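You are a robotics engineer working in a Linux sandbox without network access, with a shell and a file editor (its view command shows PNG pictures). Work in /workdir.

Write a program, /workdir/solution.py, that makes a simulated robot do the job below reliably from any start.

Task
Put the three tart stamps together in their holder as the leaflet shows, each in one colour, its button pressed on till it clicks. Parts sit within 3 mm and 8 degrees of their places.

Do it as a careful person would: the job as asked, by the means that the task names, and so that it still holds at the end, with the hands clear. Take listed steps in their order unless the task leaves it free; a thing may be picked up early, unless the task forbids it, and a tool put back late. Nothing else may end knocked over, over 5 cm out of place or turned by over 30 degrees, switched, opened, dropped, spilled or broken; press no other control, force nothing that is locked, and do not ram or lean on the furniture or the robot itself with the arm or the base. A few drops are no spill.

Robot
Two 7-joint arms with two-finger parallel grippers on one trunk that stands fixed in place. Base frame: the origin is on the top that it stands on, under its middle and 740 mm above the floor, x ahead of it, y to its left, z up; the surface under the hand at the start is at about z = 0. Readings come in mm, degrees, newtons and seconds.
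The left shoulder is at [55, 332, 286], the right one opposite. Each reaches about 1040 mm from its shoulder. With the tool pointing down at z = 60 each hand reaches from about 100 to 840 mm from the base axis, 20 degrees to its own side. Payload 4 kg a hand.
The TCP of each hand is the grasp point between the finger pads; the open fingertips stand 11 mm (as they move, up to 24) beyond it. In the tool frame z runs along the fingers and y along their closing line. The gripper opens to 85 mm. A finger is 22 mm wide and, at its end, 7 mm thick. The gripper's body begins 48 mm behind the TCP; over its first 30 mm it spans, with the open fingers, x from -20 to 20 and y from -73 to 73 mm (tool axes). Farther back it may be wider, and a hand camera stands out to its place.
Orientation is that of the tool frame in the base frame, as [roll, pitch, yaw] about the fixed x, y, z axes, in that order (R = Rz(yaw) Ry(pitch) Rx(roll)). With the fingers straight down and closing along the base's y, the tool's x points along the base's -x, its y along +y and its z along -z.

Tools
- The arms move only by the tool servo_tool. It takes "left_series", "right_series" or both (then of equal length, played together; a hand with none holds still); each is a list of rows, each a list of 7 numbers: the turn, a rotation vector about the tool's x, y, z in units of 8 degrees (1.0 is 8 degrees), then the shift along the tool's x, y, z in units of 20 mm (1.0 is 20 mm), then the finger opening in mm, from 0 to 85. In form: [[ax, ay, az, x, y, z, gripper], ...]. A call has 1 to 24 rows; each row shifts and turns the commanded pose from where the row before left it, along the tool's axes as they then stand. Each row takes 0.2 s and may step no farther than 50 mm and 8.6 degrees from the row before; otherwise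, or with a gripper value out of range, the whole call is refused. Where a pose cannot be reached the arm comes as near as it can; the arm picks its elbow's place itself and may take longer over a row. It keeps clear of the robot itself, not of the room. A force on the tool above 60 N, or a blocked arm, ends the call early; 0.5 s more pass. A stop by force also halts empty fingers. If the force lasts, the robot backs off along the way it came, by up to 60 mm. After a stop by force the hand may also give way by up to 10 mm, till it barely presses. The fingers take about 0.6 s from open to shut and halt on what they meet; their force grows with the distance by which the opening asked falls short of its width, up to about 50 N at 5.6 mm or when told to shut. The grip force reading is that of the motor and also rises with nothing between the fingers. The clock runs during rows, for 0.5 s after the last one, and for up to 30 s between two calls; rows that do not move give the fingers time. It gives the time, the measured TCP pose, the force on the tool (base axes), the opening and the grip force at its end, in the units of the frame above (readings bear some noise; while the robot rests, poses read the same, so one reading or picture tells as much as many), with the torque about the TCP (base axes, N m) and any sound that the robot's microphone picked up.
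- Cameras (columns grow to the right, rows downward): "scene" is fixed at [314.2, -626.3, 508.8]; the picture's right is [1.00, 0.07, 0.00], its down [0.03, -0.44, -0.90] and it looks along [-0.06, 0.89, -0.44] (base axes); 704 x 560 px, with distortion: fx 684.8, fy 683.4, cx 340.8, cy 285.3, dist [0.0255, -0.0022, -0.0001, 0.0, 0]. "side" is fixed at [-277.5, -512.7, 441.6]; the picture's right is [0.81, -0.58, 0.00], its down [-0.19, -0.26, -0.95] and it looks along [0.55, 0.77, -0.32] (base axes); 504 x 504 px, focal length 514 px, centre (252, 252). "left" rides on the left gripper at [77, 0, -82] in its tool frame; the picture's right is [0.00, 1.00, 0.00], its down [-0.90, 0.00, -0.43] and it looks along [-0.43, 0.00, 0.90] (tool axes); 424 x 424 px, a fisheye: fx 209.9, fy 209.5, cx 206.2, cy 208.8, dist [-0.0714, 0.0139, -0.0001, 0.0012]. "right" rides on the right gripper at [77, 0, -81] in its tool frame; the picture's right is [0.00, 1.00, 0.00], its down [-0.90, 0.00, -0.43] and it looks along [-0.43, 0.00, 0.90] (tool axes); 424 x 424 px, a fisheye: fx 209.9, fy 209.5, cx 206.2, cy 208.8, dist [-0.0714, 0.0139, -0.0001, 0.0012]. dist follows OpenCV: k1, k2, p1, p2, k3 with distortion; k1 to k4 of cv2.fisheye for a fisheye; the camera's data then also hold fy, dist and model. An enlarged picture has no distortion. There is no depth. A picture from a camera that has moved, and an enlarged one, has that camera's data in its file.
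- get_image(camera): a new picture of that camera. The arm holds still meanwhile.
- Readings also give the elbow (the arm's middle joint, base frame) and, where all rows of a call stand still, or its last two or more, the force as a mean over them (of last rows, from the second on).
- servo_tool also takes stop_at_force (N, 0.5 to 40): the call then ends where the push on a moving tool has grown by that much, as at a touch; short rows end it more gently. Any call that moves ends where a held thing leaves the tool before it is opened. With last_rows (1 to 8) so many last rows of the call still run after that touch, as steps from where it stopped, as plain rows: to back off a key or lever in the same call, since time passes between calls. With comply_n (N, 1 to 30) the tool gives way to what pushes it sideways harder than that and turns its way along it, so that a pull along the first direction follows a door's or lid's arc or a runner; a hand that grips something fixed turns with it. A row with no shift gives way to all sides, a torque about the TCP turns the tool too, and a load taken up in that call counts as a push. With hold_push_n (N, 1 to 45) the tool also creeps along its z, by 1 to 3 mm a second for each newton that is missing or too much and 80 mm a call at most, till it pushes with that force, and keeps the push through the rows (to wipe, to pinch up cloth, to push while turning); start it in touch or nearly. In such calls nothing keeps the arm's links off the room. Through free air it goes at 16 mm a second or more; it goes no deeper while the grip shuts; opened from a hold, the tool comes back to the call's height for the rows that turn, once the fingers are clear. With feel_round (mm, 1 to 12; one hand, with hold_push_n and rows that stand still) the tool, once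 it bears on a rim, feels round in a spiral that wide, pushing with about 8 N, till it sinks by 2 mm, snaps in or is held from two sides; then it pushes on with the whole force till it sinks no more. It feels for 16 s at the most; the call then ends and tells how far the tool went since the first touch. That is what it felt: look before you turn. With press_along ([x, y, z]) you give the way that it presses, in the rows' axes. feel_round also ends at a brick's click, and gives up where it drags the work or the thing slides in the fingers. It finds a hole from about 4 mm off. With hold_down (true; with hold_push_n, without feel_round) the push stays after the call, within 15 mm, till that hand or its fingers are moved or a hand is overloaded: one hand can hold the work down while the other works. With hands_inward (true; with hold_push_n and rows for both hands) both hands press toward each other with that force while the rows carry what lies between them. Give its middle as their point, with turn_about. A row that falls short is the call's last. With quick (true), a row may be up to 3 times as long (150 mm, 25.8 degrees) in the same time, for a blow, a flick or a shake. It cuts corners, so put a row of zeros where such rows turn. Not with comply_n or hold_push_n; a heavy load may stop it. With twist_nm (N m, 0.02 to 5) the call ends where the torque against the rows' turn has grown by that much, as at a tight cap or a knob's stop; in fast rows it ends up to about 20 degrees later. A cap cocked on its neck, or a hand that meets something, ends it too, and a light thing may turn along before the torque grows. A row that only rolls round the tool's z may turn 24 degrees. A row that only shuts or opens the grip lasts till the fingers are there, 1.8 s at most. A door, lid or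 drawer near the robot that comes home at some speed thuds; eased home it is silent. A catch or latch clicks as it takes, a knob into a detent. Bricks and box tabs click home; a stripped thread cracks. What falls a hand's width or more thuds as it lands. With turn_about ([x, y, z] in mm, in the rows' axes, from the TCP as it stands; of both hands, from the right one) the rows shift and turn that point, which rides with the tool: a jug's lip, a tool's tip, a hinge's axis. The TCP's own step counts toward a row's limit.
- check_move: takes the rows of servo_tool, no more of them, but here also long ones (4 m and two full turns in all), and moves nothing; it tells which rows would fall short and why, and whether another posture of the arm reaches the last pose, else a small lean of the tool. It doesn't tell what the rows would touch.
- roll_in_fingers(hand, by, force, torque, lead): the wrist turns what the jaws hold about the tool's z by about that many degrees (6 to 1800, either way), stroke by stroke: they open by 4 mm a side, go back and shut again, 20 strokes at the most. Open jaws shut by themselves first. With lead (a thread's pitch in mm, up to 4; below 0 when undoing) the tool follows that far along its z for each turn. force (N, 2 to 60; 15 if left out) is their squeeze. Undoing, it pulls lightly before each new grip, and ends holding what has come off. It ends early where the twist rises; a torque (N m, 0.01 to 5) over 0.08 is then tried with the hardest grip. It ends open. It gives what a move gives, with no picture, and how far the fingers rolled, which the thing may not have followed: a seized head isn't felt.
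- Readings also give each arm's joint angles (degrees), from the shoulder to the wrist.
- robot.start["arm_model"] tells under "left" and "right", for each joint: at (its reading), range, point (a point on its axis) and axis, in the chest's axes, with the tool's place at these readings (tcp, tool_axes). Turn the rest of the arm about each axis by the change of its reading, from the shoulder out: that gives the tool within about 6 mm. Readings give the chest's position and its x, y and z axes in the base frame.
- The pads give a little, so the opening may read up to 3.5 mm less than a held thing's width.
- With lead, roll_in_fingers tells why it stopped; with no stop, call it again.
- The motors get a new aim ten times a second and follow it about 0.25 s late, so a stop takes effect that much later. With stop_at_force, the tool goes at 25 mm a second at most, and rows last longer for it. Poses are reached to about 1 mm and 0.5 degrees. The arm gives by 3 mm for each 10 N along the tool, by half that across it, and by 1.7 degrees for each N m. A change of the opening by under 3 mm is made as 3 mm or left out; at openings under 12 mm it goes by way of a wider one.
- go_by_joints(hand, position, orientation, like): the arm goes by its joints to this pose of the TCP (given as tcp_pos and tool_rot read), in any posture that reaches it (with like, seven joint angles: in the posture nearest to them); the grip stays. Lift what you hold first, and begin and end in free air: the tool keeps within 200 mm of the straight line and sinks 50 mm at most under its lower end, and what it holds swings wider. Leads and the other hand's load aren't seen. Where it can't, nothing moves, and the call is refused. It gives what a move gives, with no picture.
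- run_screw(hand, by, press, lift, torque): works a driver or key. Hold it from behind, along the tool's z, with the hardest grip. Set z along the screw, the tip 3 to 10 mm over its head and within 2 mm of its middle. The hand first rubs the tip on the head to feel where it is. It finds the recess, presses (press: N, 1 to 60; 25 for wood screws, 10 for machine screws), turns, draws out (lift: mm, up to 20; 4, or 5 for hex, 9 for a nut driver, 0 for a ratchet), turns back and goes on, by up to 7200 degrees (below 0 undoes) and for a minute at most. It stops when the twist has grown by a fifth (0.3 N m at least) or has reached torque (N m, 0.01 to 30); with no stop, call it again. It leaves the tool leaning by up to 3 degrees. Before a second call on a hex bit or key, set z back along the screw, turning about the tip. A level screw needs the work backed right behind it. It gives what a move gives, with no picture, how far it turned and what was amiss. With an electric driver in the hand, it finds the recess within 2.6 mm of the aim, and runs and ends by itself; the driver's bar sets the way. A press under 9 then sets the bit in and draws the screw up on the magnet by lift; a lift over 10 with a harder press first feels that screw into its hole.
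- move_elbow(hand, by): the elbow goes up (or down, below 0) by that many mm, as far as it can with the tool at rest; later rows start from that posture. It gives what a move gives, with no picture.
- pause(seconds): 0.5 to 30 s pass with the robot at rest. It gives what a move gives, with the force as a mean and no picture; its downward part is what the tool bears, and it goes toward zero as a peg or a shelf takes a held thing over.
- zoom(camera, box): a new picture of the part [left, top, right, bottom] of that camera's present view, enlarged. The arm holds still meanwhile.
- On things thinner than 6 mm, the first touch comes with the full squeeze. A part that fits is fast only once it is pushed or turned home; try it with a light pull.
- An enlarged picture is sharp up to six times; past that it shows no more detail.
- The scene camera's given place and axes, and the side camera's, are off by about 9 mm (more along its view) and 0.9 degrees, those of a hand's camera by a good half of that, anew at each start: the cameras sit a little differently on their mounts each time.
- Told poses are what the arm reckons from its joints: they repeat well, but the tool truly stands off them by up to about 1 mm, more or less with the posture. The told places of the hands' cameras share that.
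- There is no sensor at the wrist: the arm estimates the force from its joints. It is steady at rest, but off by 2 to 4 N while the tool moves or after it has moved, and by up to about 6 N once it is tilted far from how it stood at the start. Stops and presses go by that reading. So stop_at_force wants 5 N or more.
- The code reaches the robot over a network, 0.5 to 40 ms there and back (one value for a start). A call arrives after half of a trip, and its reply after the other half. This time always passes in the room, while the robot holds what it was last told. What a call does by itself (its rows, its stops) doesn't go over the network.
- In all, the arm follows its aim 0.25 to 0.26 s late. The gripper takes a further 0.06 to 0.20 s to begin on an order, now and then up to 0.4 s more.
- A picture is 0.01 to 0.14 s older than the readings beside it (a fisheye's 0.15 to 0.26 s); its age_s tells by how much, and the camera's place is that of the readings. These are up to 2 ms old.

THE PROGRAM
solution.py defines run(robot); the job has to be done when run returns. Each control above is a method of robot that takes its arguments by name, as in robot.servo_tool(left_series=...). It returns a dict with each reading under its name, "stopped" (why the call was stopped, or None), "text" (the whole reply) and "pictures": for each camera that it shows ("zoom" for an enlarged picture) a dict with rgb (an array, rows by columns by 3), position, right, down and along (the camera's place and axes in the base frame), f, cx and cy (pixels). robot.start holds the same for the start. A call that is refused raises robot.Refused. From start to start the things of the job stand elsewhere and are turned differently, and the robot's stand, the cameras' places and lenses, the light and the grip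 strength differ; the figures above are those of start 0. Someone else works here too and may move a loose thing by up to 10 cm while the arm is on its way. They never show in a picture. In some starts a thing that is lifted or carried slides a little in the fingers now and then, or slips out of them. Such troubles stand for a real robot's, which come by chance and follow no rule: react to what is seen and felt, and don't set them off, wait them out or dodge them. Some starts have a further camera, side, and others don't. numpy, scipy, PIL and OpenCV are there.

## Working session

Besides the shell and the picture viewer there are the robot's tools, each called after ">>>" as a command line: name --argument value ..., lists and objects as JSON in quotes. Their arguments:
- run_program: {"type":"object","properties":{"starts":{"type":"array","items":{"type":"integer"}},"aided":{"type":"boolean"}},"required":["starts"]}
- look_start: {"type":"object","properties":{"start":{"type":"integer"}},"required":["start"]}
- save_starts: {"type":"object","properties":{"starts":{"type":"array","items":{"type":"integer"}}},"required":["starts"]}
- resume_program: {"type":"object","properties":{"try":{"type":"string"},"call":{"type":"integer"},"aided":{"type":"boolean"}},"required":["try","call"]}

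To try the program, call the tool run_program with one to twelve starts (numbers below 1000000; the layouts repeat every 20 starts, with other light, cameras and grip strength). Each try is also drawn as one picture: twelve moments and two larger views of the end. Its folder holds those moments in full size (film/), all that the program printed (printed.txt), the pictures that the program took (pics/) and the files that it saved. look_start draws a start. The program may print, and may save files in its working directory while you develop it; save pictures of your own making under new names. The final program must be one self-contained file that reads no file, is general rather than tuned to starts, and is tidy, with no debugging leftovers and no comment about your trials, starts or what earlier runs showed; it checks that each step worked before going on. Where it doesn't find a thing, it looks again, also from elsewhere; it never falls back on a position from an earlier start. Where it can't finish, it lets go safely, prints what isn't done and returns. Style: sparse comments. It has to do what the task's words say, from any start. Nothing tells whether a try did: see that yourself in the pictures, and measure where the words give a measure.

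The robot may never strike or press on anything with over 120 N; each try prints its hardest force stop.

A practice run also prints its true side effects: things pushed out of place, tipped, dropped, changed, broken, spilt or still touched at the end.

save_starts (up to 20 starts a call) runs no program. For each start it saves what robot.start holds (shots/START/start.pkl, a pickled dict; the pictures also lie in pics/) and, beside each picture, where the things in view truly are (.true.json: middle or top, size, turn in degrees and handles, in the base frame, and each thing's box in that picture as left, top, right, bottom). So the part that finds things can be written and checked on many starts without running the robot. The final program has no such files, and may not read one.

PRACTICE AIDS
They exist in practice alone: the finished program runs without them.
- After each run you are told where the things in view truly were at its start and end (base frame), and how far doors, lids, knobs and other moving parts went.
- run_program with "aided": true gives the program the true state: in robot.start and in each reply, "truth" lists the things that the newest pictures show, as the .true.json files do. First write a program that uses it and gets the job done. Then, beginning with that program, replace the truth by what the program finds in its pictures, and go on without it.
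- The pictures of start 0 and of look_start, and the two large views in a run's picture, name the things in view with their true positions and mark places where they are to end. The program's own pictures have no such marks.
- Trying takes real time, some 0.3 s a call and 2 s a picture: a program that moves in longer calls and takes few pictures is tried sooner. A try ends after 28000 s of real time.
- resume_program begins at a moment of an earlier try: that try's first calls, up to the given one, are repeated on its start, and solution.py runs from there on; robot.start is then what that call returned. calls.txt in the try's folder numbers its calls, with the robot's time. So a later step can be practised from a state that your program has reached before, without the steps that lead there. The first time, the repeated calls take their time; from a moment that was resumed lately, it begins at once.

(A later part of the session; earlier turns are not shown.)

View /workdir/tmp/sc0.png

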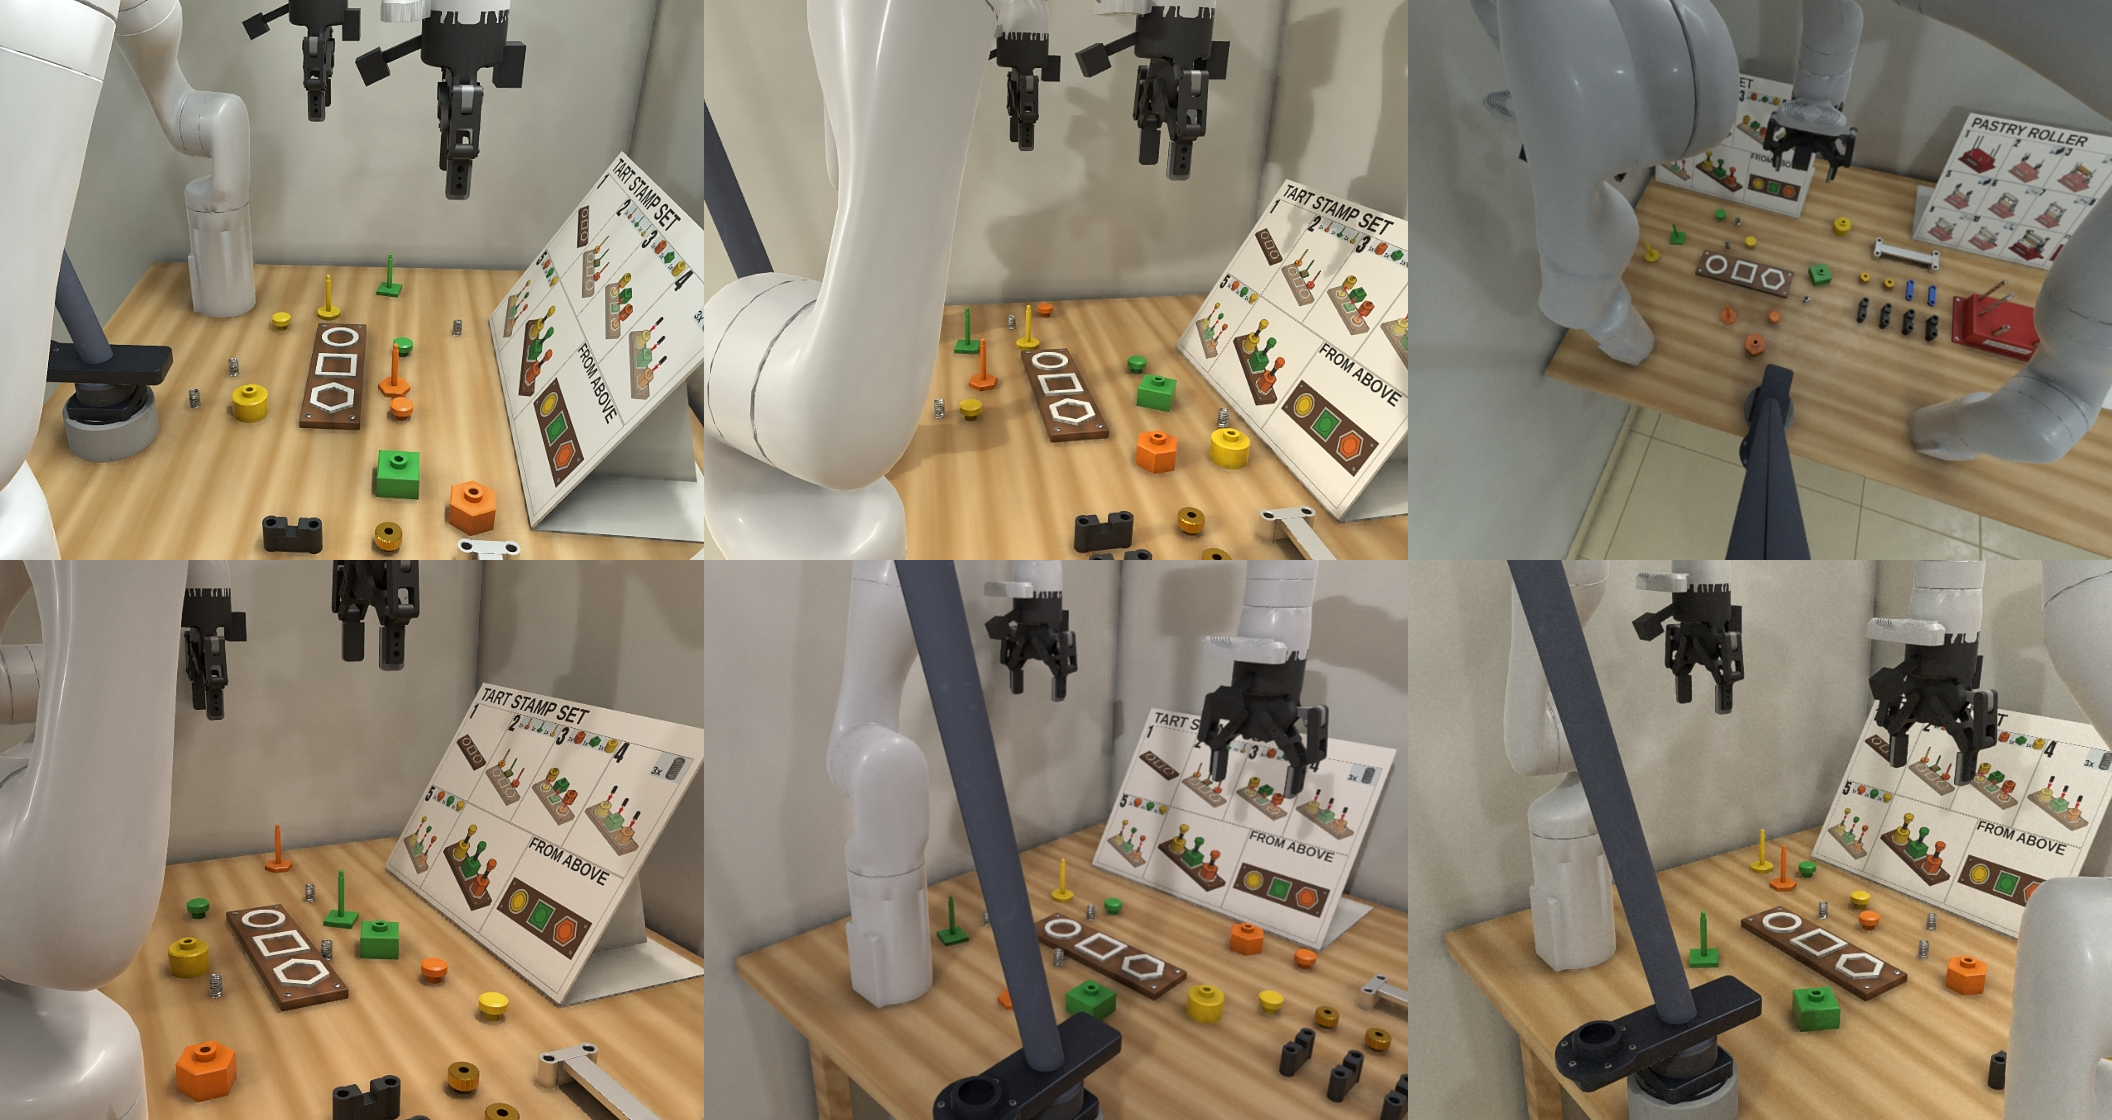

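View /workdir/tmp/sc6.png

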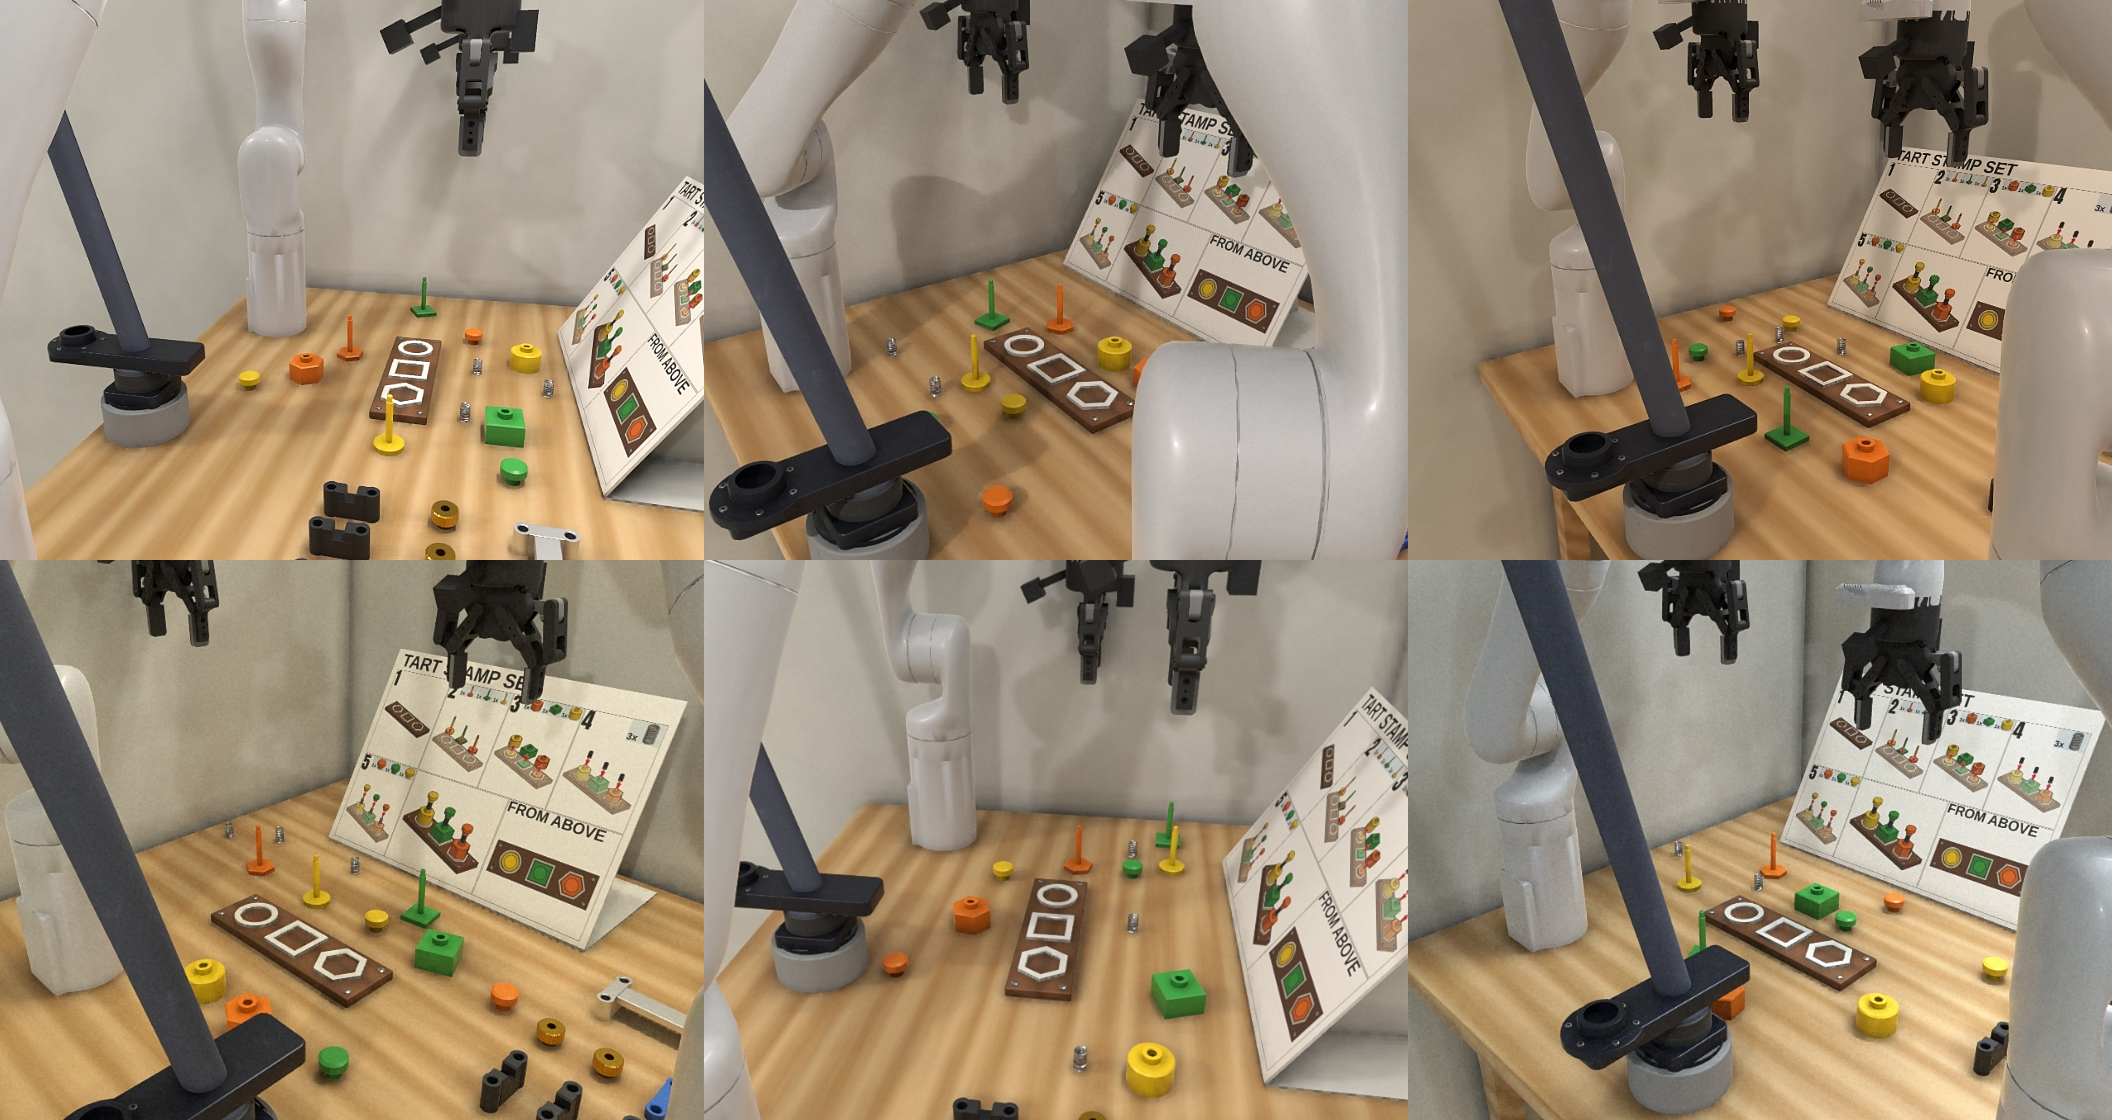

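View /workdir/tmp/sc12.png

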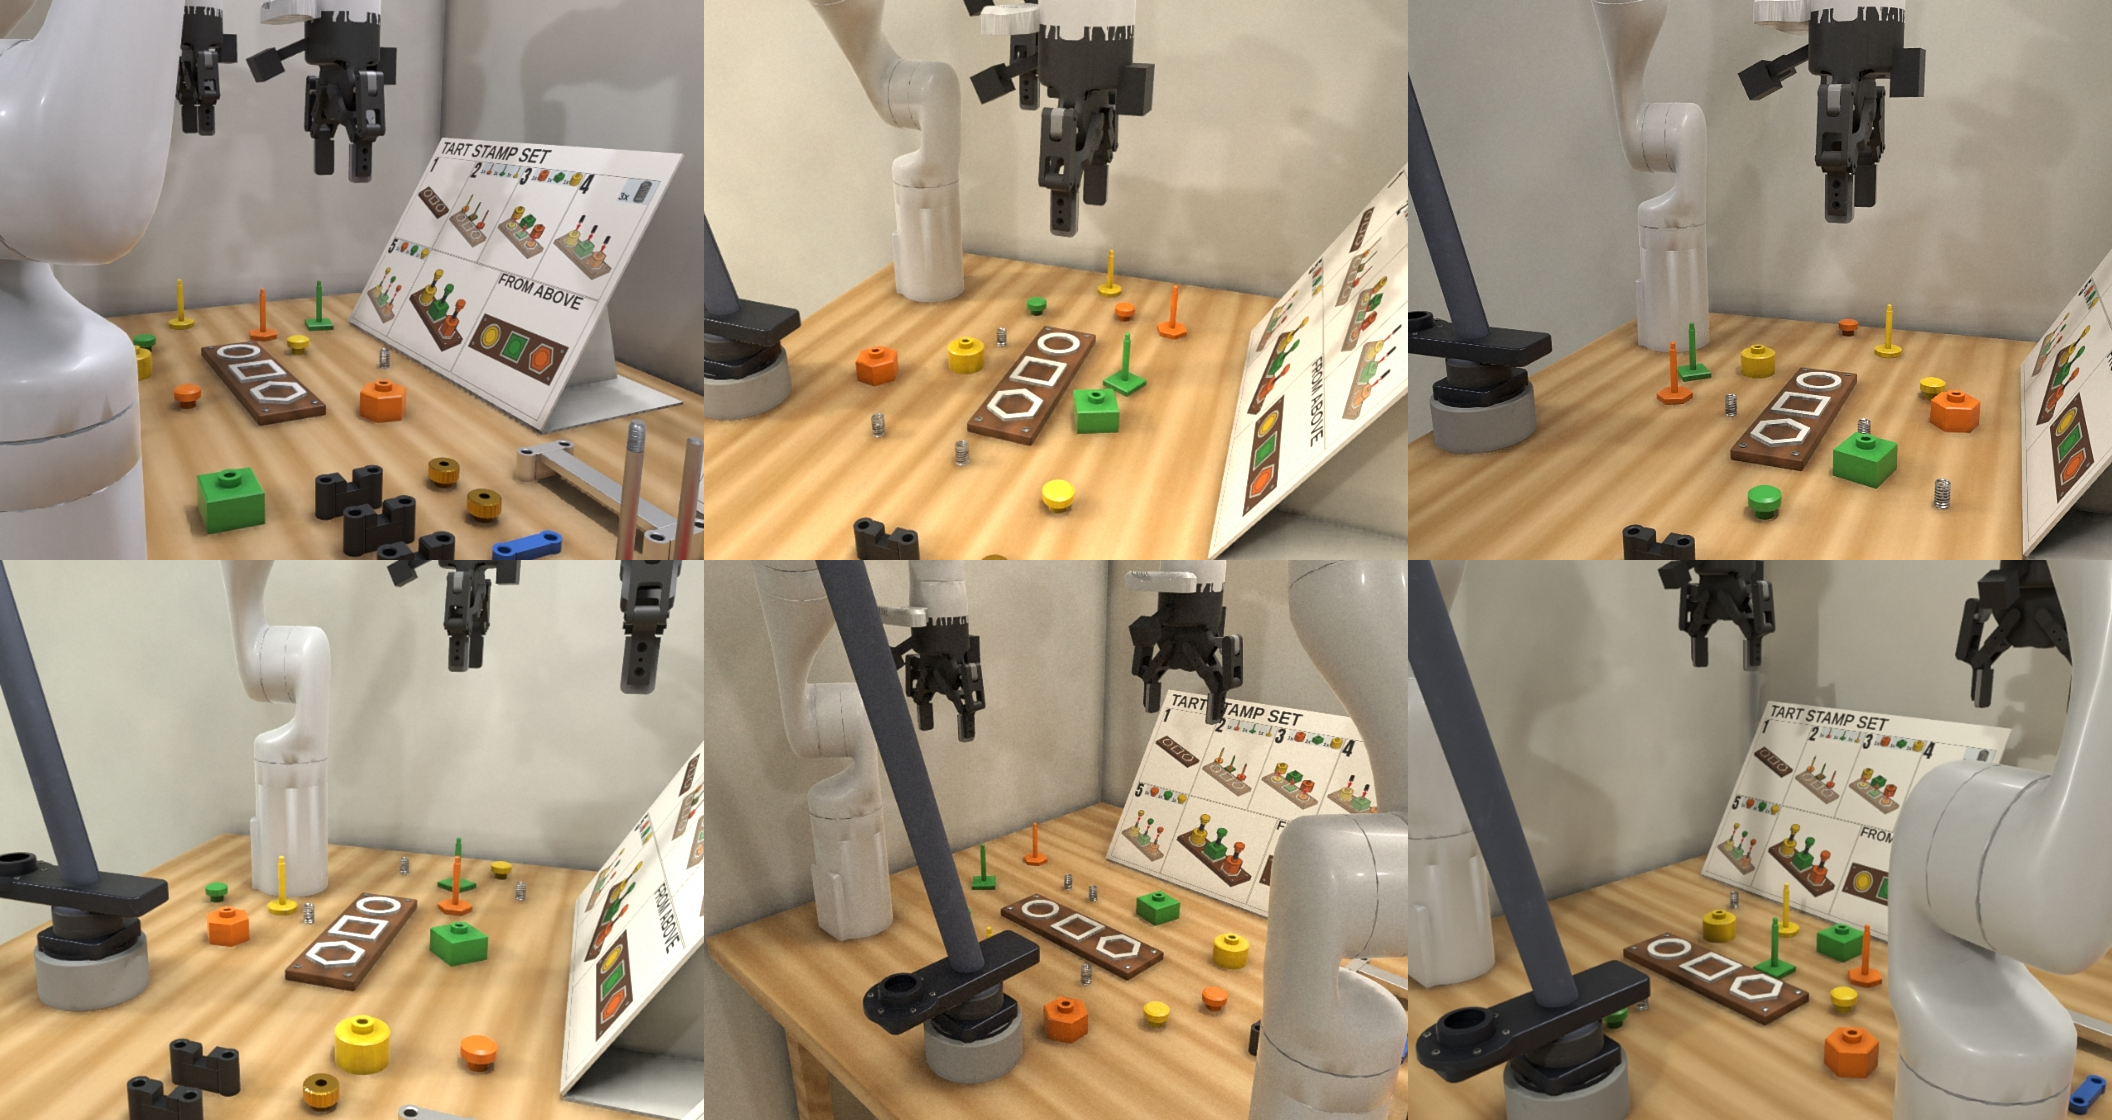

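```bash
cd /workdir; cat > tmp/lay.py <<'E'
import json,glob,pickle,numpy as np,cv2
allp=[]
for s in range(20):
    th={}
    for f in glob.glob(f'shots/{s}/pics/*.true.json'):
        for t in json.load(open(f))['things']:
            th[(t['name'],tuple(t['centre']))]=t
    d=pickle.load(open(f'shots/{s}/start.pkl','rb'))
    print('== start',s,list(d['pictures']),d['left_tcp_pos'],d['right_tcp_pos'],d['chest position'],d['chest axes'][0], d['left_tool_rot'],d['right_tool_rot'])
    for k in sorted(th):
        t=th[k]
        if s<2 or 'stamp' in t['name']: print('   ',t['name'],t['centre'],t['size'],t['yaw'],t['tilt'],t['foot_top_z']) if s<3 or 'leaflet' in t['name'] else None
        allp.append((s,t))
im=np.full((1000,1300,3),255,np.uint8)
def P(x,y): return int(700-y),int(800-x)
for s,t in allp:
    n=t['name']
    c=(0,200,200) if 'yellow' in n else (0,160,0) if 'green' in n else (0,100,255) if 'orange' in n else (255,0,0) if 'spring' in n else (0,0,0)
    r=8 if 'shell' in n else 3 if 'button' in n else 5
    cv2.circle(im,P(*t['centre'][:2]),r,c,-1 if 'plunger' in n else 1)
for x in range(0,800,100):
    cv2.line(im,P(x,700),P(x,-600),(200,200,200)); cv2.putText(im,str(x),P(x,690),0,.5,(0,0,0))
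for y in range(-600,700,100):
    cv2.line(im,P(-200,y),P(800,y),(200,200,200)); cv2.putText(im,str(y),P(-100,y),0,.5,(0,0,0))
cv2.imwrite('tmp/lay.png',im)
E
python3 tmp/lay.py
```

```text
== start 0 ['scene', 'right', 'left', 'side'] [218.1, 306.6, 320.8] [374.4, 30.9, 313.1] [0.1, 0.0, 285.9] [1.0, -0.0002, 0.0] [-180.0, 0.0, -180.0] [179.9, -0.1, -180.0]
    bearing block [230.0, -154.0, 15.0] [15.0, 55.0, 30.0] -90.0 0 [0.0, 30.0]
    brass thumb nut [320.0, -205.0, 9.0] [26.0, 26.0, 18.0] -90.0 0 [0.0, 18.0]
    brass thumb nut [320.0, -147.0, 9.0] [26.0, 26.0, 18.0] -90.0 0 [0.0, 18.0]
    green stamp button [338.0, 196.0, 10.0] [27.0, 27.0, 20.0] -6.0 0 [0.0, 21.0]
    green stamp plunger [319.0, 389.0, 34.0] [36.0, 36.0, 69.0] 167.0 0 [0.0, 69.0]
    green stamp shell [330.0, -63.0, 17.0] [43.0, 43.0, 34.0] -92.0 0 [0.0, 34.0]
    orange stamp button [335.0, 53.0, 10.0] [27.0, 27.0, 20.0] 125.0 0 [0.0, 21.0]
    orange stamp plunger [326.0, 109.0, 34.0] [42.0, 36.0, 69.0] 176.0 0 [0.0, 69.0]
    orange stamp shell [402.0, -106.0, 17.0] [50.0, 43.0, 34.0] -37.0 0 [0.0, 34.0]
    stamp spring [80.0, 60.0, 11.0] [14.0, 14.0, 22.0] 15.0 0 [0.0, 22.0]
    stamp spring [113.0, 132.0, 11.0] [14.0, 14.0, 22.0] -28.0 0 [0.0, 22.0]
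    stamp spring [419.0, 256.0, 11.0] [14.0, 14.0, 22.0] 87.0 0 [0.0, 22.0]
    tart stamp leaflet [560.0, 87.0, 133.0] [420.0, 193.0, 265.0] -92.0 0 [0.0, 265.0]
    yellow stamp button [159.0, 260.0, 10.0] [27.0, 27.0, 20.0] 113.0 0 [0.0, 21.0]
    yellow stamp plunger [226.0, 303.0, 34.0] [35.0, 35.0, 69.0] -106.0 0 [0.0, 69.0]
    yellow stamp shell [151.0, 51.0, 17.0] [42.0, 42.0, 34.0] 164.0 0 [0.0, 34.0]
== start 1 ['scene', 'right', 'left', 'side'] [277.9, 366.3, 311.1] [375.1, 25.3, 332.7] [-0.0, 0.1, 285.7] [1.0, -0.0002, 0.0] [180.0, 0.0, -180.0] [179.9, 0.0, -180.0]
    bearing block [280.0, -154.0, 15.0] [15.0, 55.0, 30.0] -90.0 0 [0.0, 30.0]
    brass thumb nut [370.0, -205.0, 9.0] [26.0, 26.0, 18.0] -90.0 0 [0.0, 18.0]
    brass thumb nut [370.0, -147.0, 9.0] [26.0, 26.0, 18.0] -90.0 0 [0.0, 18.0]
    green stamp button [424.0, 189.0, 10.0] [27.0, 27.0, 20.0] 87.0 0 [0.0, 21.0]
    green stamp plunger [188.0, 298.0, 34.0] [36.0, 36.0, 69.0] 77.0 0 [0.0, 69.0]
    green stamp shell [423.0, 101.0, 17.0] [43.0, 43.0, 34.0] -121.0 0 [0.0, 34.0]
    orange stamp button [332.0, 415.0, 10.0] [27.0, 27.0, 20.0] -2.0 0 [0.0, 21.0]
    orange stamp plunger [200.0, 180.0, 34.0] [42.0, 36.0, 69.0] -50.0 0 [0.0, 69.0]
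    orange stamp shell [376.0, -31.0, 17.0] [50.0, 43.0, 34.0] 125.0 0 [0.0, 34.0]
    stamp spring [138.0, 104.0, 11.0] [14.0, 14.0, 22.0] -161.0 0 [0.0, 22.0]
    stamp spring [266.0, 370.0, 11.0] [14.0, 14.0, 22.0] 0.0 0 [0.0, 22.0]
    stamp spring [485.0, 32.0, 11.0] [14.0, 14.0, 22.0] -67.0 0 [0.0, 22.0]
    tart stamp leaflet [611.0, 52.0, 133.0] [420.0, 193.0, 265.0] -89.0 0 [0.0, 265.0]
    yellow stamp button [176.0, 94.0, 10.0] [27.0, 27.0, 20.0] 1.0 0 [0.0, 21.0]
    yellow stamp plunger [282.0, 296.0, 34.0] [35.0, 35.0, 69.0] 87.0 0 [0.0, 69.0]
    yellow stamp shell [461.0, -37.0, 17.0] [42.0, 42.0, 34.0] -173.0 0 [0.0, 34.0]
== start 2 ['scene', 'right', 'left', 'side'] [250.4, 385.8, 337.3] [372.3, 50.9, 312.2] [0.2, 0.2, 285.9] [1.0, -0.0002, 0.0] [-179.9, 0.0, 179.9] [-180.0, 0.0, -179.9]
    green stamp button [450.0, 251.0, 10.0] [27.0, 27.0, 20.0] 117.0 0 [0.0, 21.0]
    green stamp plunger [352.0, 337.0, 34.0] [36.0, 36.0, 69.0] -165.0 0 [0.0, 69.0]
    green stamp shell [345.0, -40.0, 17.0] [43.0, 43.0, 34.0] 120.0 0 [0.0, 34.0]
    orange stamp button [206.0, 39.0, 10.0] [27.0, 27.0, 20.0] -63.0 0 [0.0, 21.0]
    orange stamp plunger [180.0, 143.0, 34.0] [42.0, 36.0, 69.0] 7.0 0 [0.0, 69.0]
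    orange stamp shell [129.0, 64.0, 17.0] [50.0, 43.0, 34.0] -55.0 0 [0.0, 34.0]
    stamp spring [270.0, -22.0, 11.0] [14.0, 14.0, 22.0] -175.0 0 [0.0, 22.0]
    stamp spring [365.0, 204.0, 11.0] [14.0, 14.0, 22.0] -129.0 0 [0.0, 22.0]
    stamp spring [443.0, 201.0, 11.0] [14.0, 14.0, 22.0] 151.0 0 [0.0, 22.0]
    tart stamp leaflet [607.0, 255.0, 133.0] [420.0, 193.0, 265.0] -92.0 0 [0.0, 265.0]
    yellow stamp button [390.0, 150.0, 10.0] [27.0, 27.0, 20.0] -33.0 0 [0.0, 21.0]
    yellow stamp plunger [283.0, 379.0, 34.0] [35.0, 35.0, 69.0] 110.0 0 [0.0, 69.0]
    yellow stamp shell [503.0, -67.0, 17.0] [42.0, 42.0, 34.0] -140.0 0 [0.0, 34.0]
== start 3 ['scene', 'right', 'left', 'side'] [286.7, 359.5, 245.0] [375.5, 18.4, 336.9] [-0.2, 0.0, 285.8] [1.0, -0.0002, 0.0] [180.0, 0.0, 180.0] [-180.0, 0.0, -180.0]
    tart stamp leaflet [619.0, 90.0, 133.0] [420.0, 193.0, 265.0] -90.0 0 [0.0, 265.0]
== start 4 ['scene', 'right', 'left', 'side'] [435.0, 451.1, 316.9] [374.8, 33.4, 272.7] [0.0, 0.2, 286.0] [1.0, -0.0002, 0.0] [180.0, 0.0, 179.9] [180.0, 0.0, 180.0]
== start 5 ['scene', 'right', 'left', 'side'] [281.7, 363.4, 293.0] [372.9, 48.9, 255.9] [0.0, 0.2, 285.6] [1.0, -0.0002, 0.0] [180.0, -0.1, -180.0] [180.0, 0.0, -180.0]
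    tart stamp leaflet [614.0, 175.0, 133.0] [420.0, 193.0, 265.0] -87.0 0 [0.0, 265.0]
== start 6 ['scene', 'right', 'left', 'side'] [368.0, 449.5, 338.4] [369.3, 73.3, 346.4] [0.0, 0.0, 285.7] [1.0, -0.0002, 0.0] [180.0, 0.0, -179.9] [179.9, 0.0, 179.9]
    tart stamp leaflet [617.0, 187.0, 133.0] [420.0, 193.0, 265.0] -89.0 0 [0.0, 265.0]
== start 7 ['scene', 'right', 'left', 'side'] [373.4, 395.2, 309.5] [375.9, 3.0, 300.3] [-0.2, -0.0, 285.7] [1.0, -0.0002, 0.0] [179.9, 0.1, 179.9] [179.9, 0.0, 179.8]
== start 8 ['scene', 'right', 'left', 'side'] [288.3, 358.7, 342.3] [371.2, 62.3, 307.8] [-0.2, 0.0, 285.9] [1.0, -0.0002, 0.0] [180.0, 0.1, 180.0] [179.9, -0.1, 179.9]
    tart stamp leaflet [594.0, 148.0, 133.0] [420.0, 193.0, 265.0] -89.0 0 [0.0, 265.0]
== start 9 ['scene', 'right', 'left', 'side'] [299.2, 453.5, 318.3] [451.1, 90.8, 290.4] [0.1, 0.3, 285.7] [1.0, -0.0002, 0.0] [180.0, -0.1, 180.0] [179.9, 0.0, -179.9]
    tart stamp leaflet [574.0, 162.0, 133.0] [420.0, 193.0, 265.0] -90.0 0 [0.0, 265.0]
== start 10 ['scene', 'right', 'left', 'side'] [270.3, 372.0, 259.9] [374.5, 37.7, 326.4] [0.2, -0.0, 285.7] [1.0, -0.0002, 0.0] [-180.0, 0.0, 180.0] [-180.0, 0.0, 179.9]
    tart stamp leaflet [569.0, 90.0, 133.0] [420.0, 193.0, 265.0] -90.0 0 [0.0, 265.0]
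== start 11 ['scene', 'right', 'left', 'side'] [333.9, 317.2, 328.8] [375.0, 30.3, 268.3] [0.0, -0.0, 285.8] [1.0, -0.0002, 0.0] [-180.0, 0.0, 180.0] [180.0, 0.0, -180.0]
    tart stamp leaflet [569.0, 90.0, 133.0] [420.0, 193.0, 265.0] -90.0 0 [0.0, 265.0]
== start 12 ['scene', 'right', 'left', 'side'] [304.0, 345.9, 280.3] [374.5, 28.5, 246.2] [0.1, -0.1, 285.9] [1.0, -0.0002, 0.0] [179.9, 0.1, -180.0] [-180.0, -0.1, 179.9]
    tart stamp leaflet [597.0, 61.0, 133.0] [420.0, 193.0, 265.0] -89.0 0 [0.0, 265.0]
== start 13 ['scene', 'right', 'left', 'side'] [254.1, 277.8, 307.1] [373.3, 44.6, 250.4] [-0.0, 0.2, 285.7] [1.0, 0.0, 0.0] [180.0, 0.0, -180.0] [-180.0, 0.0, 180.0]
    tart stamp leaflet [619.0, 140.0, 133.0] [420.0, 193.0, 265.0] -90.0 0 [0.0, 265.0]
== start 14 ['scene', 'right', 'left', 'side'] [291.7, 356.6, 273.0] [374.6, 37.5, 250.0] [0.2, -0.1, 286.0] [1.0, -0.0002, 0.0] [180.0, 0.1, 179.9] [-180.0, 0.0, 179.9]
    tart stamp leaflet [619.0, 158.0, 133.0] [420.0, 193.0, 265.0] -89.0 0 [0.0, 265.0]
== start 15 ['scene', 'right', 'left', 'side'] [269.1, 372.4, 293.2] [452.4, 83.2, 296.2] [-0.1, 0.0, 285.7] [1.0, -0.0002, 0.0] [-180.0, 0.0, 179.8] [-180.0, 0.0, 179.9]
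    tart stamp leaflet [519.0, 181.0, 133.0] [420.0, 193.0, 265.0] -88.0 0 [0.0, 265.0]
== start 16 ['scene', 'right', 'left', 'side'] [212.2, 310.8, 255.7] [374.3, 35.0, 299.1] [0.2, 0.1, 285.8] [1.0, -0.0002, 0.0] [180.0, -0.1, -180.0] [179.9, 0.0, -179.9]
    tart stamp leaflet [567.0, 24.0, 133.0] [420.0, 193.0, 265.0] -89.0 0 [0.0, 265.0]
== start 17 ['scene', 'right', 'left', 'side'] [404.2, 219.6, 345.5] [426.6, -170.3, 323.7] [-0.1, 0.1, 285.7] [1.0, -0.0002, 0.0] [-180.0, 0.1, 180.0] [180.0, 0.0, 180.0]
    tart stamp leaflet [570.0, 142.0, 133.0] [420.0, 193.0, 265.0] -92.0 0 [0.0, 265.0]
== start 18 ['scene', 'right', 'left', 'side'] [246.1, 284.6, 288.9] [372.3, 53.8, 254.9] [0.1, 0.0, 285.9] [1.0, -0.0002, 0.0] [-180.0, 0.0, -180.0] [-180.0, 0.0, -180.0]
    tart stamp leaflet [609.0, 112.0, 133.0] [420.0, 193.0, 265.0] -89.0 0 [0.0, 265.0]
== start 19 ['scene', 'right', 'left', 'side'] [311.2, 338.6, 298.2] [374.6, 35.3, 294.7] [-0.1, -0.0, 285.7] [1.0, -0.0002, 0.0] [180.0, 0.0, 179.9] [-180.0, 0.0, -180.0]
    tart stamp leaflet [603.0, 6.0, 133.0] [420.0, 193.0, 265.0] -91.0 0 [0.0, 265.0]
```

View /workdir/tmp/lay.png

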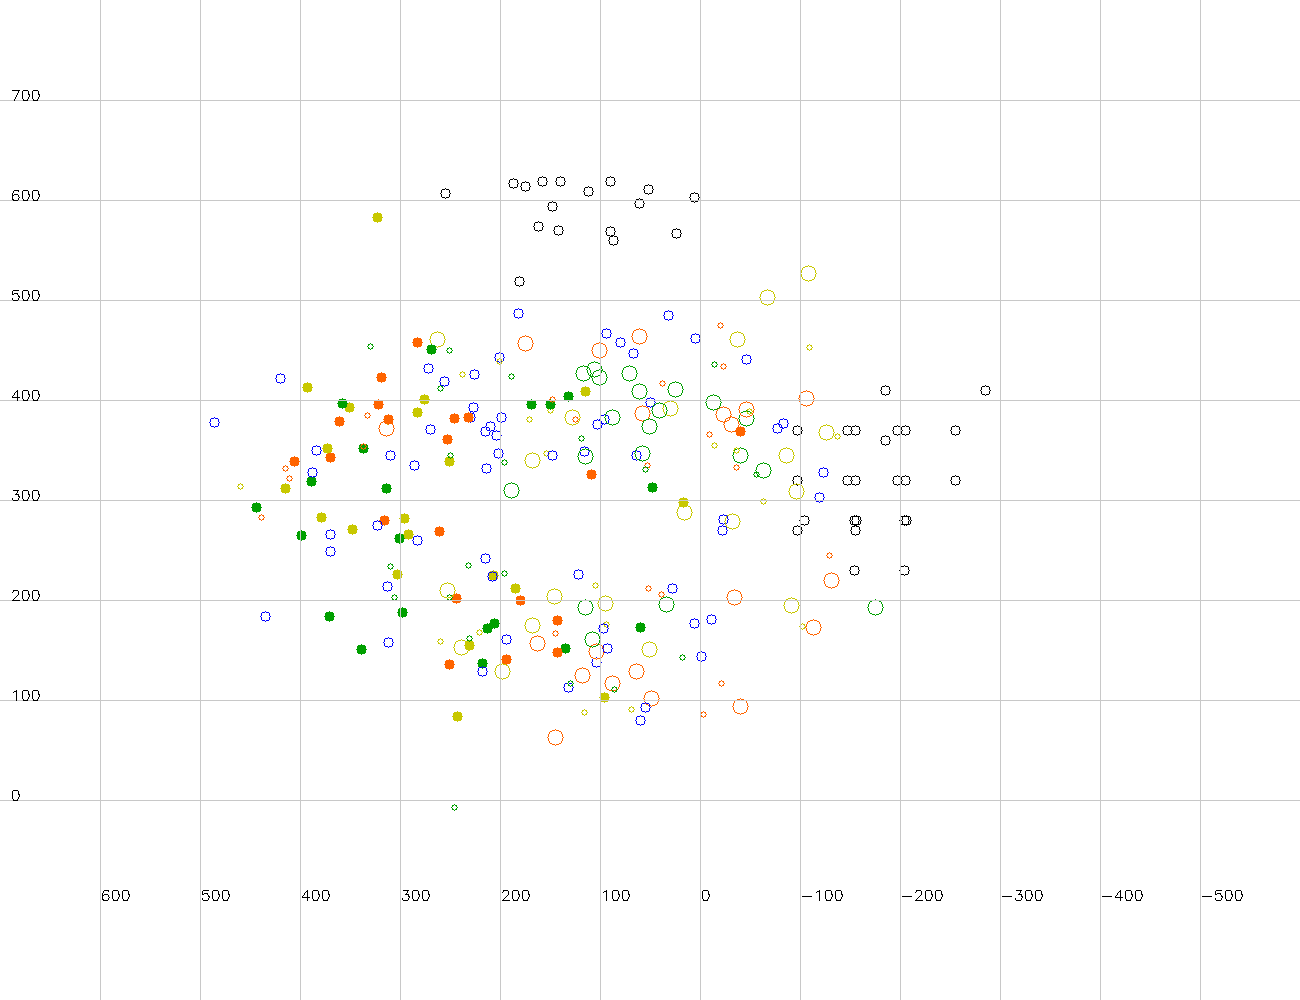

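```bash
cd /workdir; mkdir -p dev; cat > dev/base0.py <<'E'
import numpy as np, cv2, pickle
from scipy.spatial.transform import Rotation as Rot

def pose_of(r,h):
    return np.array(r[h+'_tcp_pos'],float), Rot.from_euler('xyz',r[h+'_tool_rot'],degrees=True).as_matrix()
def down(yaw,pitch=0):
    return Rot.from_euler('z',yaw,degrees=True).as_matrix()@Rot.from_euler('y',pitch,degrees=True).as_matrix()@np.diag([-1.,1,-1])
def rows_to(p0,R0,p1,R1,g,step=40,ang=8):
    rv=Rot.from_matrix(R0.T@R1).as_rotvec()
    n=int(max(1,np.ceil(np.linalg.norm(p1-p0)/step),np.ceil(np.degrees(np.linalg.norm(rv))/ang)))
    rows=[];R=R0
    dR=Rot.from_rotvec(rv/n).as_matrix()
    for i in range(n):
        rows.append([*(np.degrees(rv/n)/8),*(R.T@(p1-p0)/n/20),g]); R=R@dR
    return [[float(v) for v in r] for r in rows]
class X:
    def __init__(s,robot):
        s.r=robot; s.last=robot.start; s.n=0
    def move(s,h,p,R,g=85,**kw):
        p0,R0=pose_of(s.last,h)
        rows=rows_to(p0,R0,np.array(p,float),R,g)
        for i in range(0,len(rows),24):
            s.last=s.r.servo_tool(**{h+'_series':rows[i:i+24]},**kw)
        print('move',h,p,'->',s.last[h+'_tcp_pos'],s.last[h+'_tool_rot'],s.last['stopped'],list(s.last.get('pictures',{})))
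        return s.last
    def save(s,name,pic):
        pickle.dump(pic,open(name+'.pkl','wb')); cv2.imwrite(name+'.png',pic['rgb'][...,::-1])
    def pic(s,c,name):
        r=s.r.get_image(camera=c); s.save(name,r['pictures'][c]); return r['pictures'][c]
    def zoom(s,c,box,name):
        r=s.r.zoom(camera=c,box=[int(b) for b in box]); p=r['pictures']['zoom']; s.save(name,p)
        print(name,box,{k:(v if k!='rgb' else v.shape) for k,v in p.items()})
        return p
def proj(pic,P):
    d=np.array(P,float)-pic['position']; x,y,z=d@pic['right'],d@pic['down'],d@pic['along']
    if pic.get('model')=='fisheye':
        r=np.hypot(x,y); t=np.arctan2(r,z); k=pic['dist']; td=t*(1+k[0]*t**2+k[1]*t**4+k[2]*t**6+k[3]*t**8)
        return np.array([pic['cx']+pic['f']*td*x/r,pic['cy']+pic['fy']*td*y/r])
    return np.array([pic['cx']+pic['f']*x/z,pic['cy']+pic.get('fy',pic['f'])*y/z])
E
cat dev/base0.py > solution.py; cat >> solution.py <<'E'
def run(robot):
    x=X(robot)
    print([a for a in dir(robot) if not a.startswith('_')])
    r=x.move('right',[380,87,300],down(0,-30))
    print(r['text']); print(r.keys())
    p=x.pic('right','leaf')
    for i,(u,v) in enumerate([(130,130),(210,130),(290,130),(130,200),(210,200),(290,200)]):
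        x.zoom('right',[u-50,v-50,u+50,v+50],f'leaf{i}')
    x.zoom('right',[60,40,360,340],'leafall')
    p=robot.start['pictures']['scene']
    for n,P in [('ypl',[226,303,34]),('gsh',[330,-63,17]),('osh',[402,-106,17]),('ysh',[151,51,17]),('spr',[80,60,11]),('opl',[326,109,34]),('obu',[335,53,10]),('hold',[250,100,10])]:
        u,v=proj(p,P); w=58
        x.zoom('scene',[u-w,min(v-w,560-2*w),u+w,min(v+w,560)],n)
E
```

```text
(no output)
```

>>> run_program --starts '[0]' --aided true

```text
start 0: the program ran to its end; ended at 2 s after 17 calls; force stops 0; side effects: none; picture: runs/002_start0/film.png
truly, at the start (base frame, mm): yellow stamp plunger middle [226.0, 303.0, 34.0], turned -106.0 degrees; yellow stamp shell middle [151.0, 51.0, 17.0], turned 164.0 degrees; stamp spring middle [419.0, 256.0, 11.0], turned 87.0 degrees; green stamp plunger middle [319.0, 389.0, 34.0], turned 167.0 degrees; green stamp shell middle [330.0, -63.0, 17.0], turned -92.0 degrees; stamp spring middle [80.0, 60.0, 11.0], turned 15.0 degrees; orange stamp plunger middle [326.0, 109.0, 34.0], turned 176.0 degrees; orange stamp shell middle [402.0, -106.0, 17.0], turned -37.0 degrees; stamp spring middle [113.0, 132.0, 11.0], turned -28.0 degrees; yellow stamp button middle [159.0, 260.0, 10.0], turned 113.0 degrees; green stamp button middle [338.0, 196.0, 10.0], turned -6.0 degrees; orange stamp button middle [335.0, 53.0, 10.0], turned 125.0 degrees; tart stamp leaflet middle [560.0, 87.0, 133.0], turned -92.0 degrees; brass thumb nut middle [320.0, -147.0, 9.0], turned -90.0 degrees; bearing block middle [230.0, -154.0, 15.0], turned -90.0 degrees; brass thumb nut middle [320.0, -205.0, 9.0], turned -90.0 degrees
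truly, at the end (base frame, mm): yellow stamp plunger middle [226.0, 303.0, 34.0], turned -106.0 degrees; yellow stamp shell middle [151.0, 51.0, 17.0], turned 164.0 degrees; stamp spring middle [419.0, 256.0, 11.0], turned 87.0 degrees; green stamp plunger middle [319.0, 389.0, 34.0], turned 167.0 degrees; green stamp shell middle [330.0, -63.0, 17.0], turned -92.0 degrees; stamp spring middle [80.0, 60.0, 11.0], turned 15.0 degrees; orange stamp plunger middle [326.0, 109.0, 34.0], turned 176.0 degrees; orange stamp shell middle [402.0, -106.0, 17.0], turned -37.0 degrees; stamp spring middle [113.0, 132.0, 11.0], turned -28.0 degrees; yellow stamp button middle [159.0, 260.0, 10.0], turned 113.0 degrees; green stamp button middle [338.0, 196.0, 10.0], turned -6.0 degrees; orange stamp button middle [335.0, 53.0, 10.0], turned 125.0 degrees; tart stamp leaflet middle [560.0, 87.0, 133.0], turned -92.0 degrees; brass thumb nut middle [320.0, -147.0, 9.0], turned -90.0 degrees; bearing block middle [230.0, -154.0, 15.0], turned -90.0 degrees; brass thumb nut middle [320.0, -205.0, 9.0], turned -90.0 degrees
0.0659, 0.    ]), 'down': array([ 0.0293, -0.4437, -0.8957]), 'along': array([-0.059 ,  0.8937, -0.4447]), 'f': 3332.2, 'cx': 107.9, 'cy': -597.5, 'age_s': 0.033, 'rgb': (563, 704, 3)}
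osh [np.float64(405.82363751612587), np.float64(441.04846607527855), np.float64(521.8236375161259), np.float64(557.0484660752786)] {'position': array([ 314.2, -626.3,  508.8]), 'right': array([0.9978, 0.0659, 0.    ]), 'down': array([ 0.0293, -0.4437, -0.8957]), 'along': array([-0.059 ,  0.8937, -0.4447]), 'f': 3334.6, 'cx': -241.1, 'cy': -757.5, 'age_s': 0.046, 'rgb': (563, 704, 3)}
ysh [np.float64(185.6974886439246), np.float64(338.1391585519169), np.float64(301.6974886439246), np.float64(454.1391585519169)] {'position': array([ 314.2, -626.3,  508.8]), 'right': array([0.9978, 0.0659, 0.    ]), 'down': array([ 0.0293, -0.4437, -0.8957]), 'along': array([-0.059 ,  0.8937, -0.4447]), 'f': 3325.1, 'cx': 825.9, 'cy': -256.3, 'age_s': 0.039, 'rgb': (563, 704, 3)}
spr [np.float64(130.70769912740394), np.float64(335.62950731823605), np.float64(246.70769912740394), np.float64(451.62950731823605)] {'position': array([ 314.2, -626.3,  508.8]), 'right': array([0.9978, 0.0659, 0.    ]), 'down': array([ 0.0293, -0.4437, -0.8957]), 'along': array([-0.059 ,  0.8937, -0.4447]), 'f': 3325.1, 'cx': 1092.1, 'cy': -241.4, 'age_s': 0.019, 'rgb': (563, 704, 3)}
opl [np.float64(330.3408377441117), np.float64(305.5753028397899), np.float64(446.3408377441117), np.float64(421.5753028397899)] {'position': array([ 314.2, -626.3,  508.8]), 'right': array([0.9978, 0.0659, 0.    ]), 'down': array([ 0.0293, -0.4437, -0.8957]), 'along': array([-0.059 ,  0.8937, -0.4447]), 'f': 3320.4, 'cx': 123.1, 'cy': -95.8, 'age_s': 0.022, 'rgb': (563, 704, 3)}
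obu [np.float64(337.0095914340377), np.float64(347.83236791382933), np.float64(453.0095914340377), np.float64(463.83236791382933)] {'position': array([ 314.2, -626.3,  508.8]), 'right': array([0.9978, 0.0659, 0.    ]), 'down': array([ 0.0293, -0.4437, -0.8957]), 'along': array([-0.059 ,  0.8937, -0.4447]), 'f': 3325.1, 'cx': 88.9, 'cy': -299.9, 'age_s': 0.025, 'rgb': (563, 704, 3)}
hold [np.float64(270.12049910639496), np.float64(323.1142929940189), np.float64(386.12049910639496), np.float64(439.1142929940189)] {'position': array([ 314.2, -626.3,  508.8]), 'right': array([0.9978, 0.0659, 0.    ]), 'down': array([ 0.0293, -0.4437, -0.8957]), 'along': array([-0.059 ,  0.8937, -0.4447]), 'f': 3322.8, 'cx': 414.0, 'cy': -183.1, 'age_s': 0.039, 'rgb': (563, 704, 3)}
```

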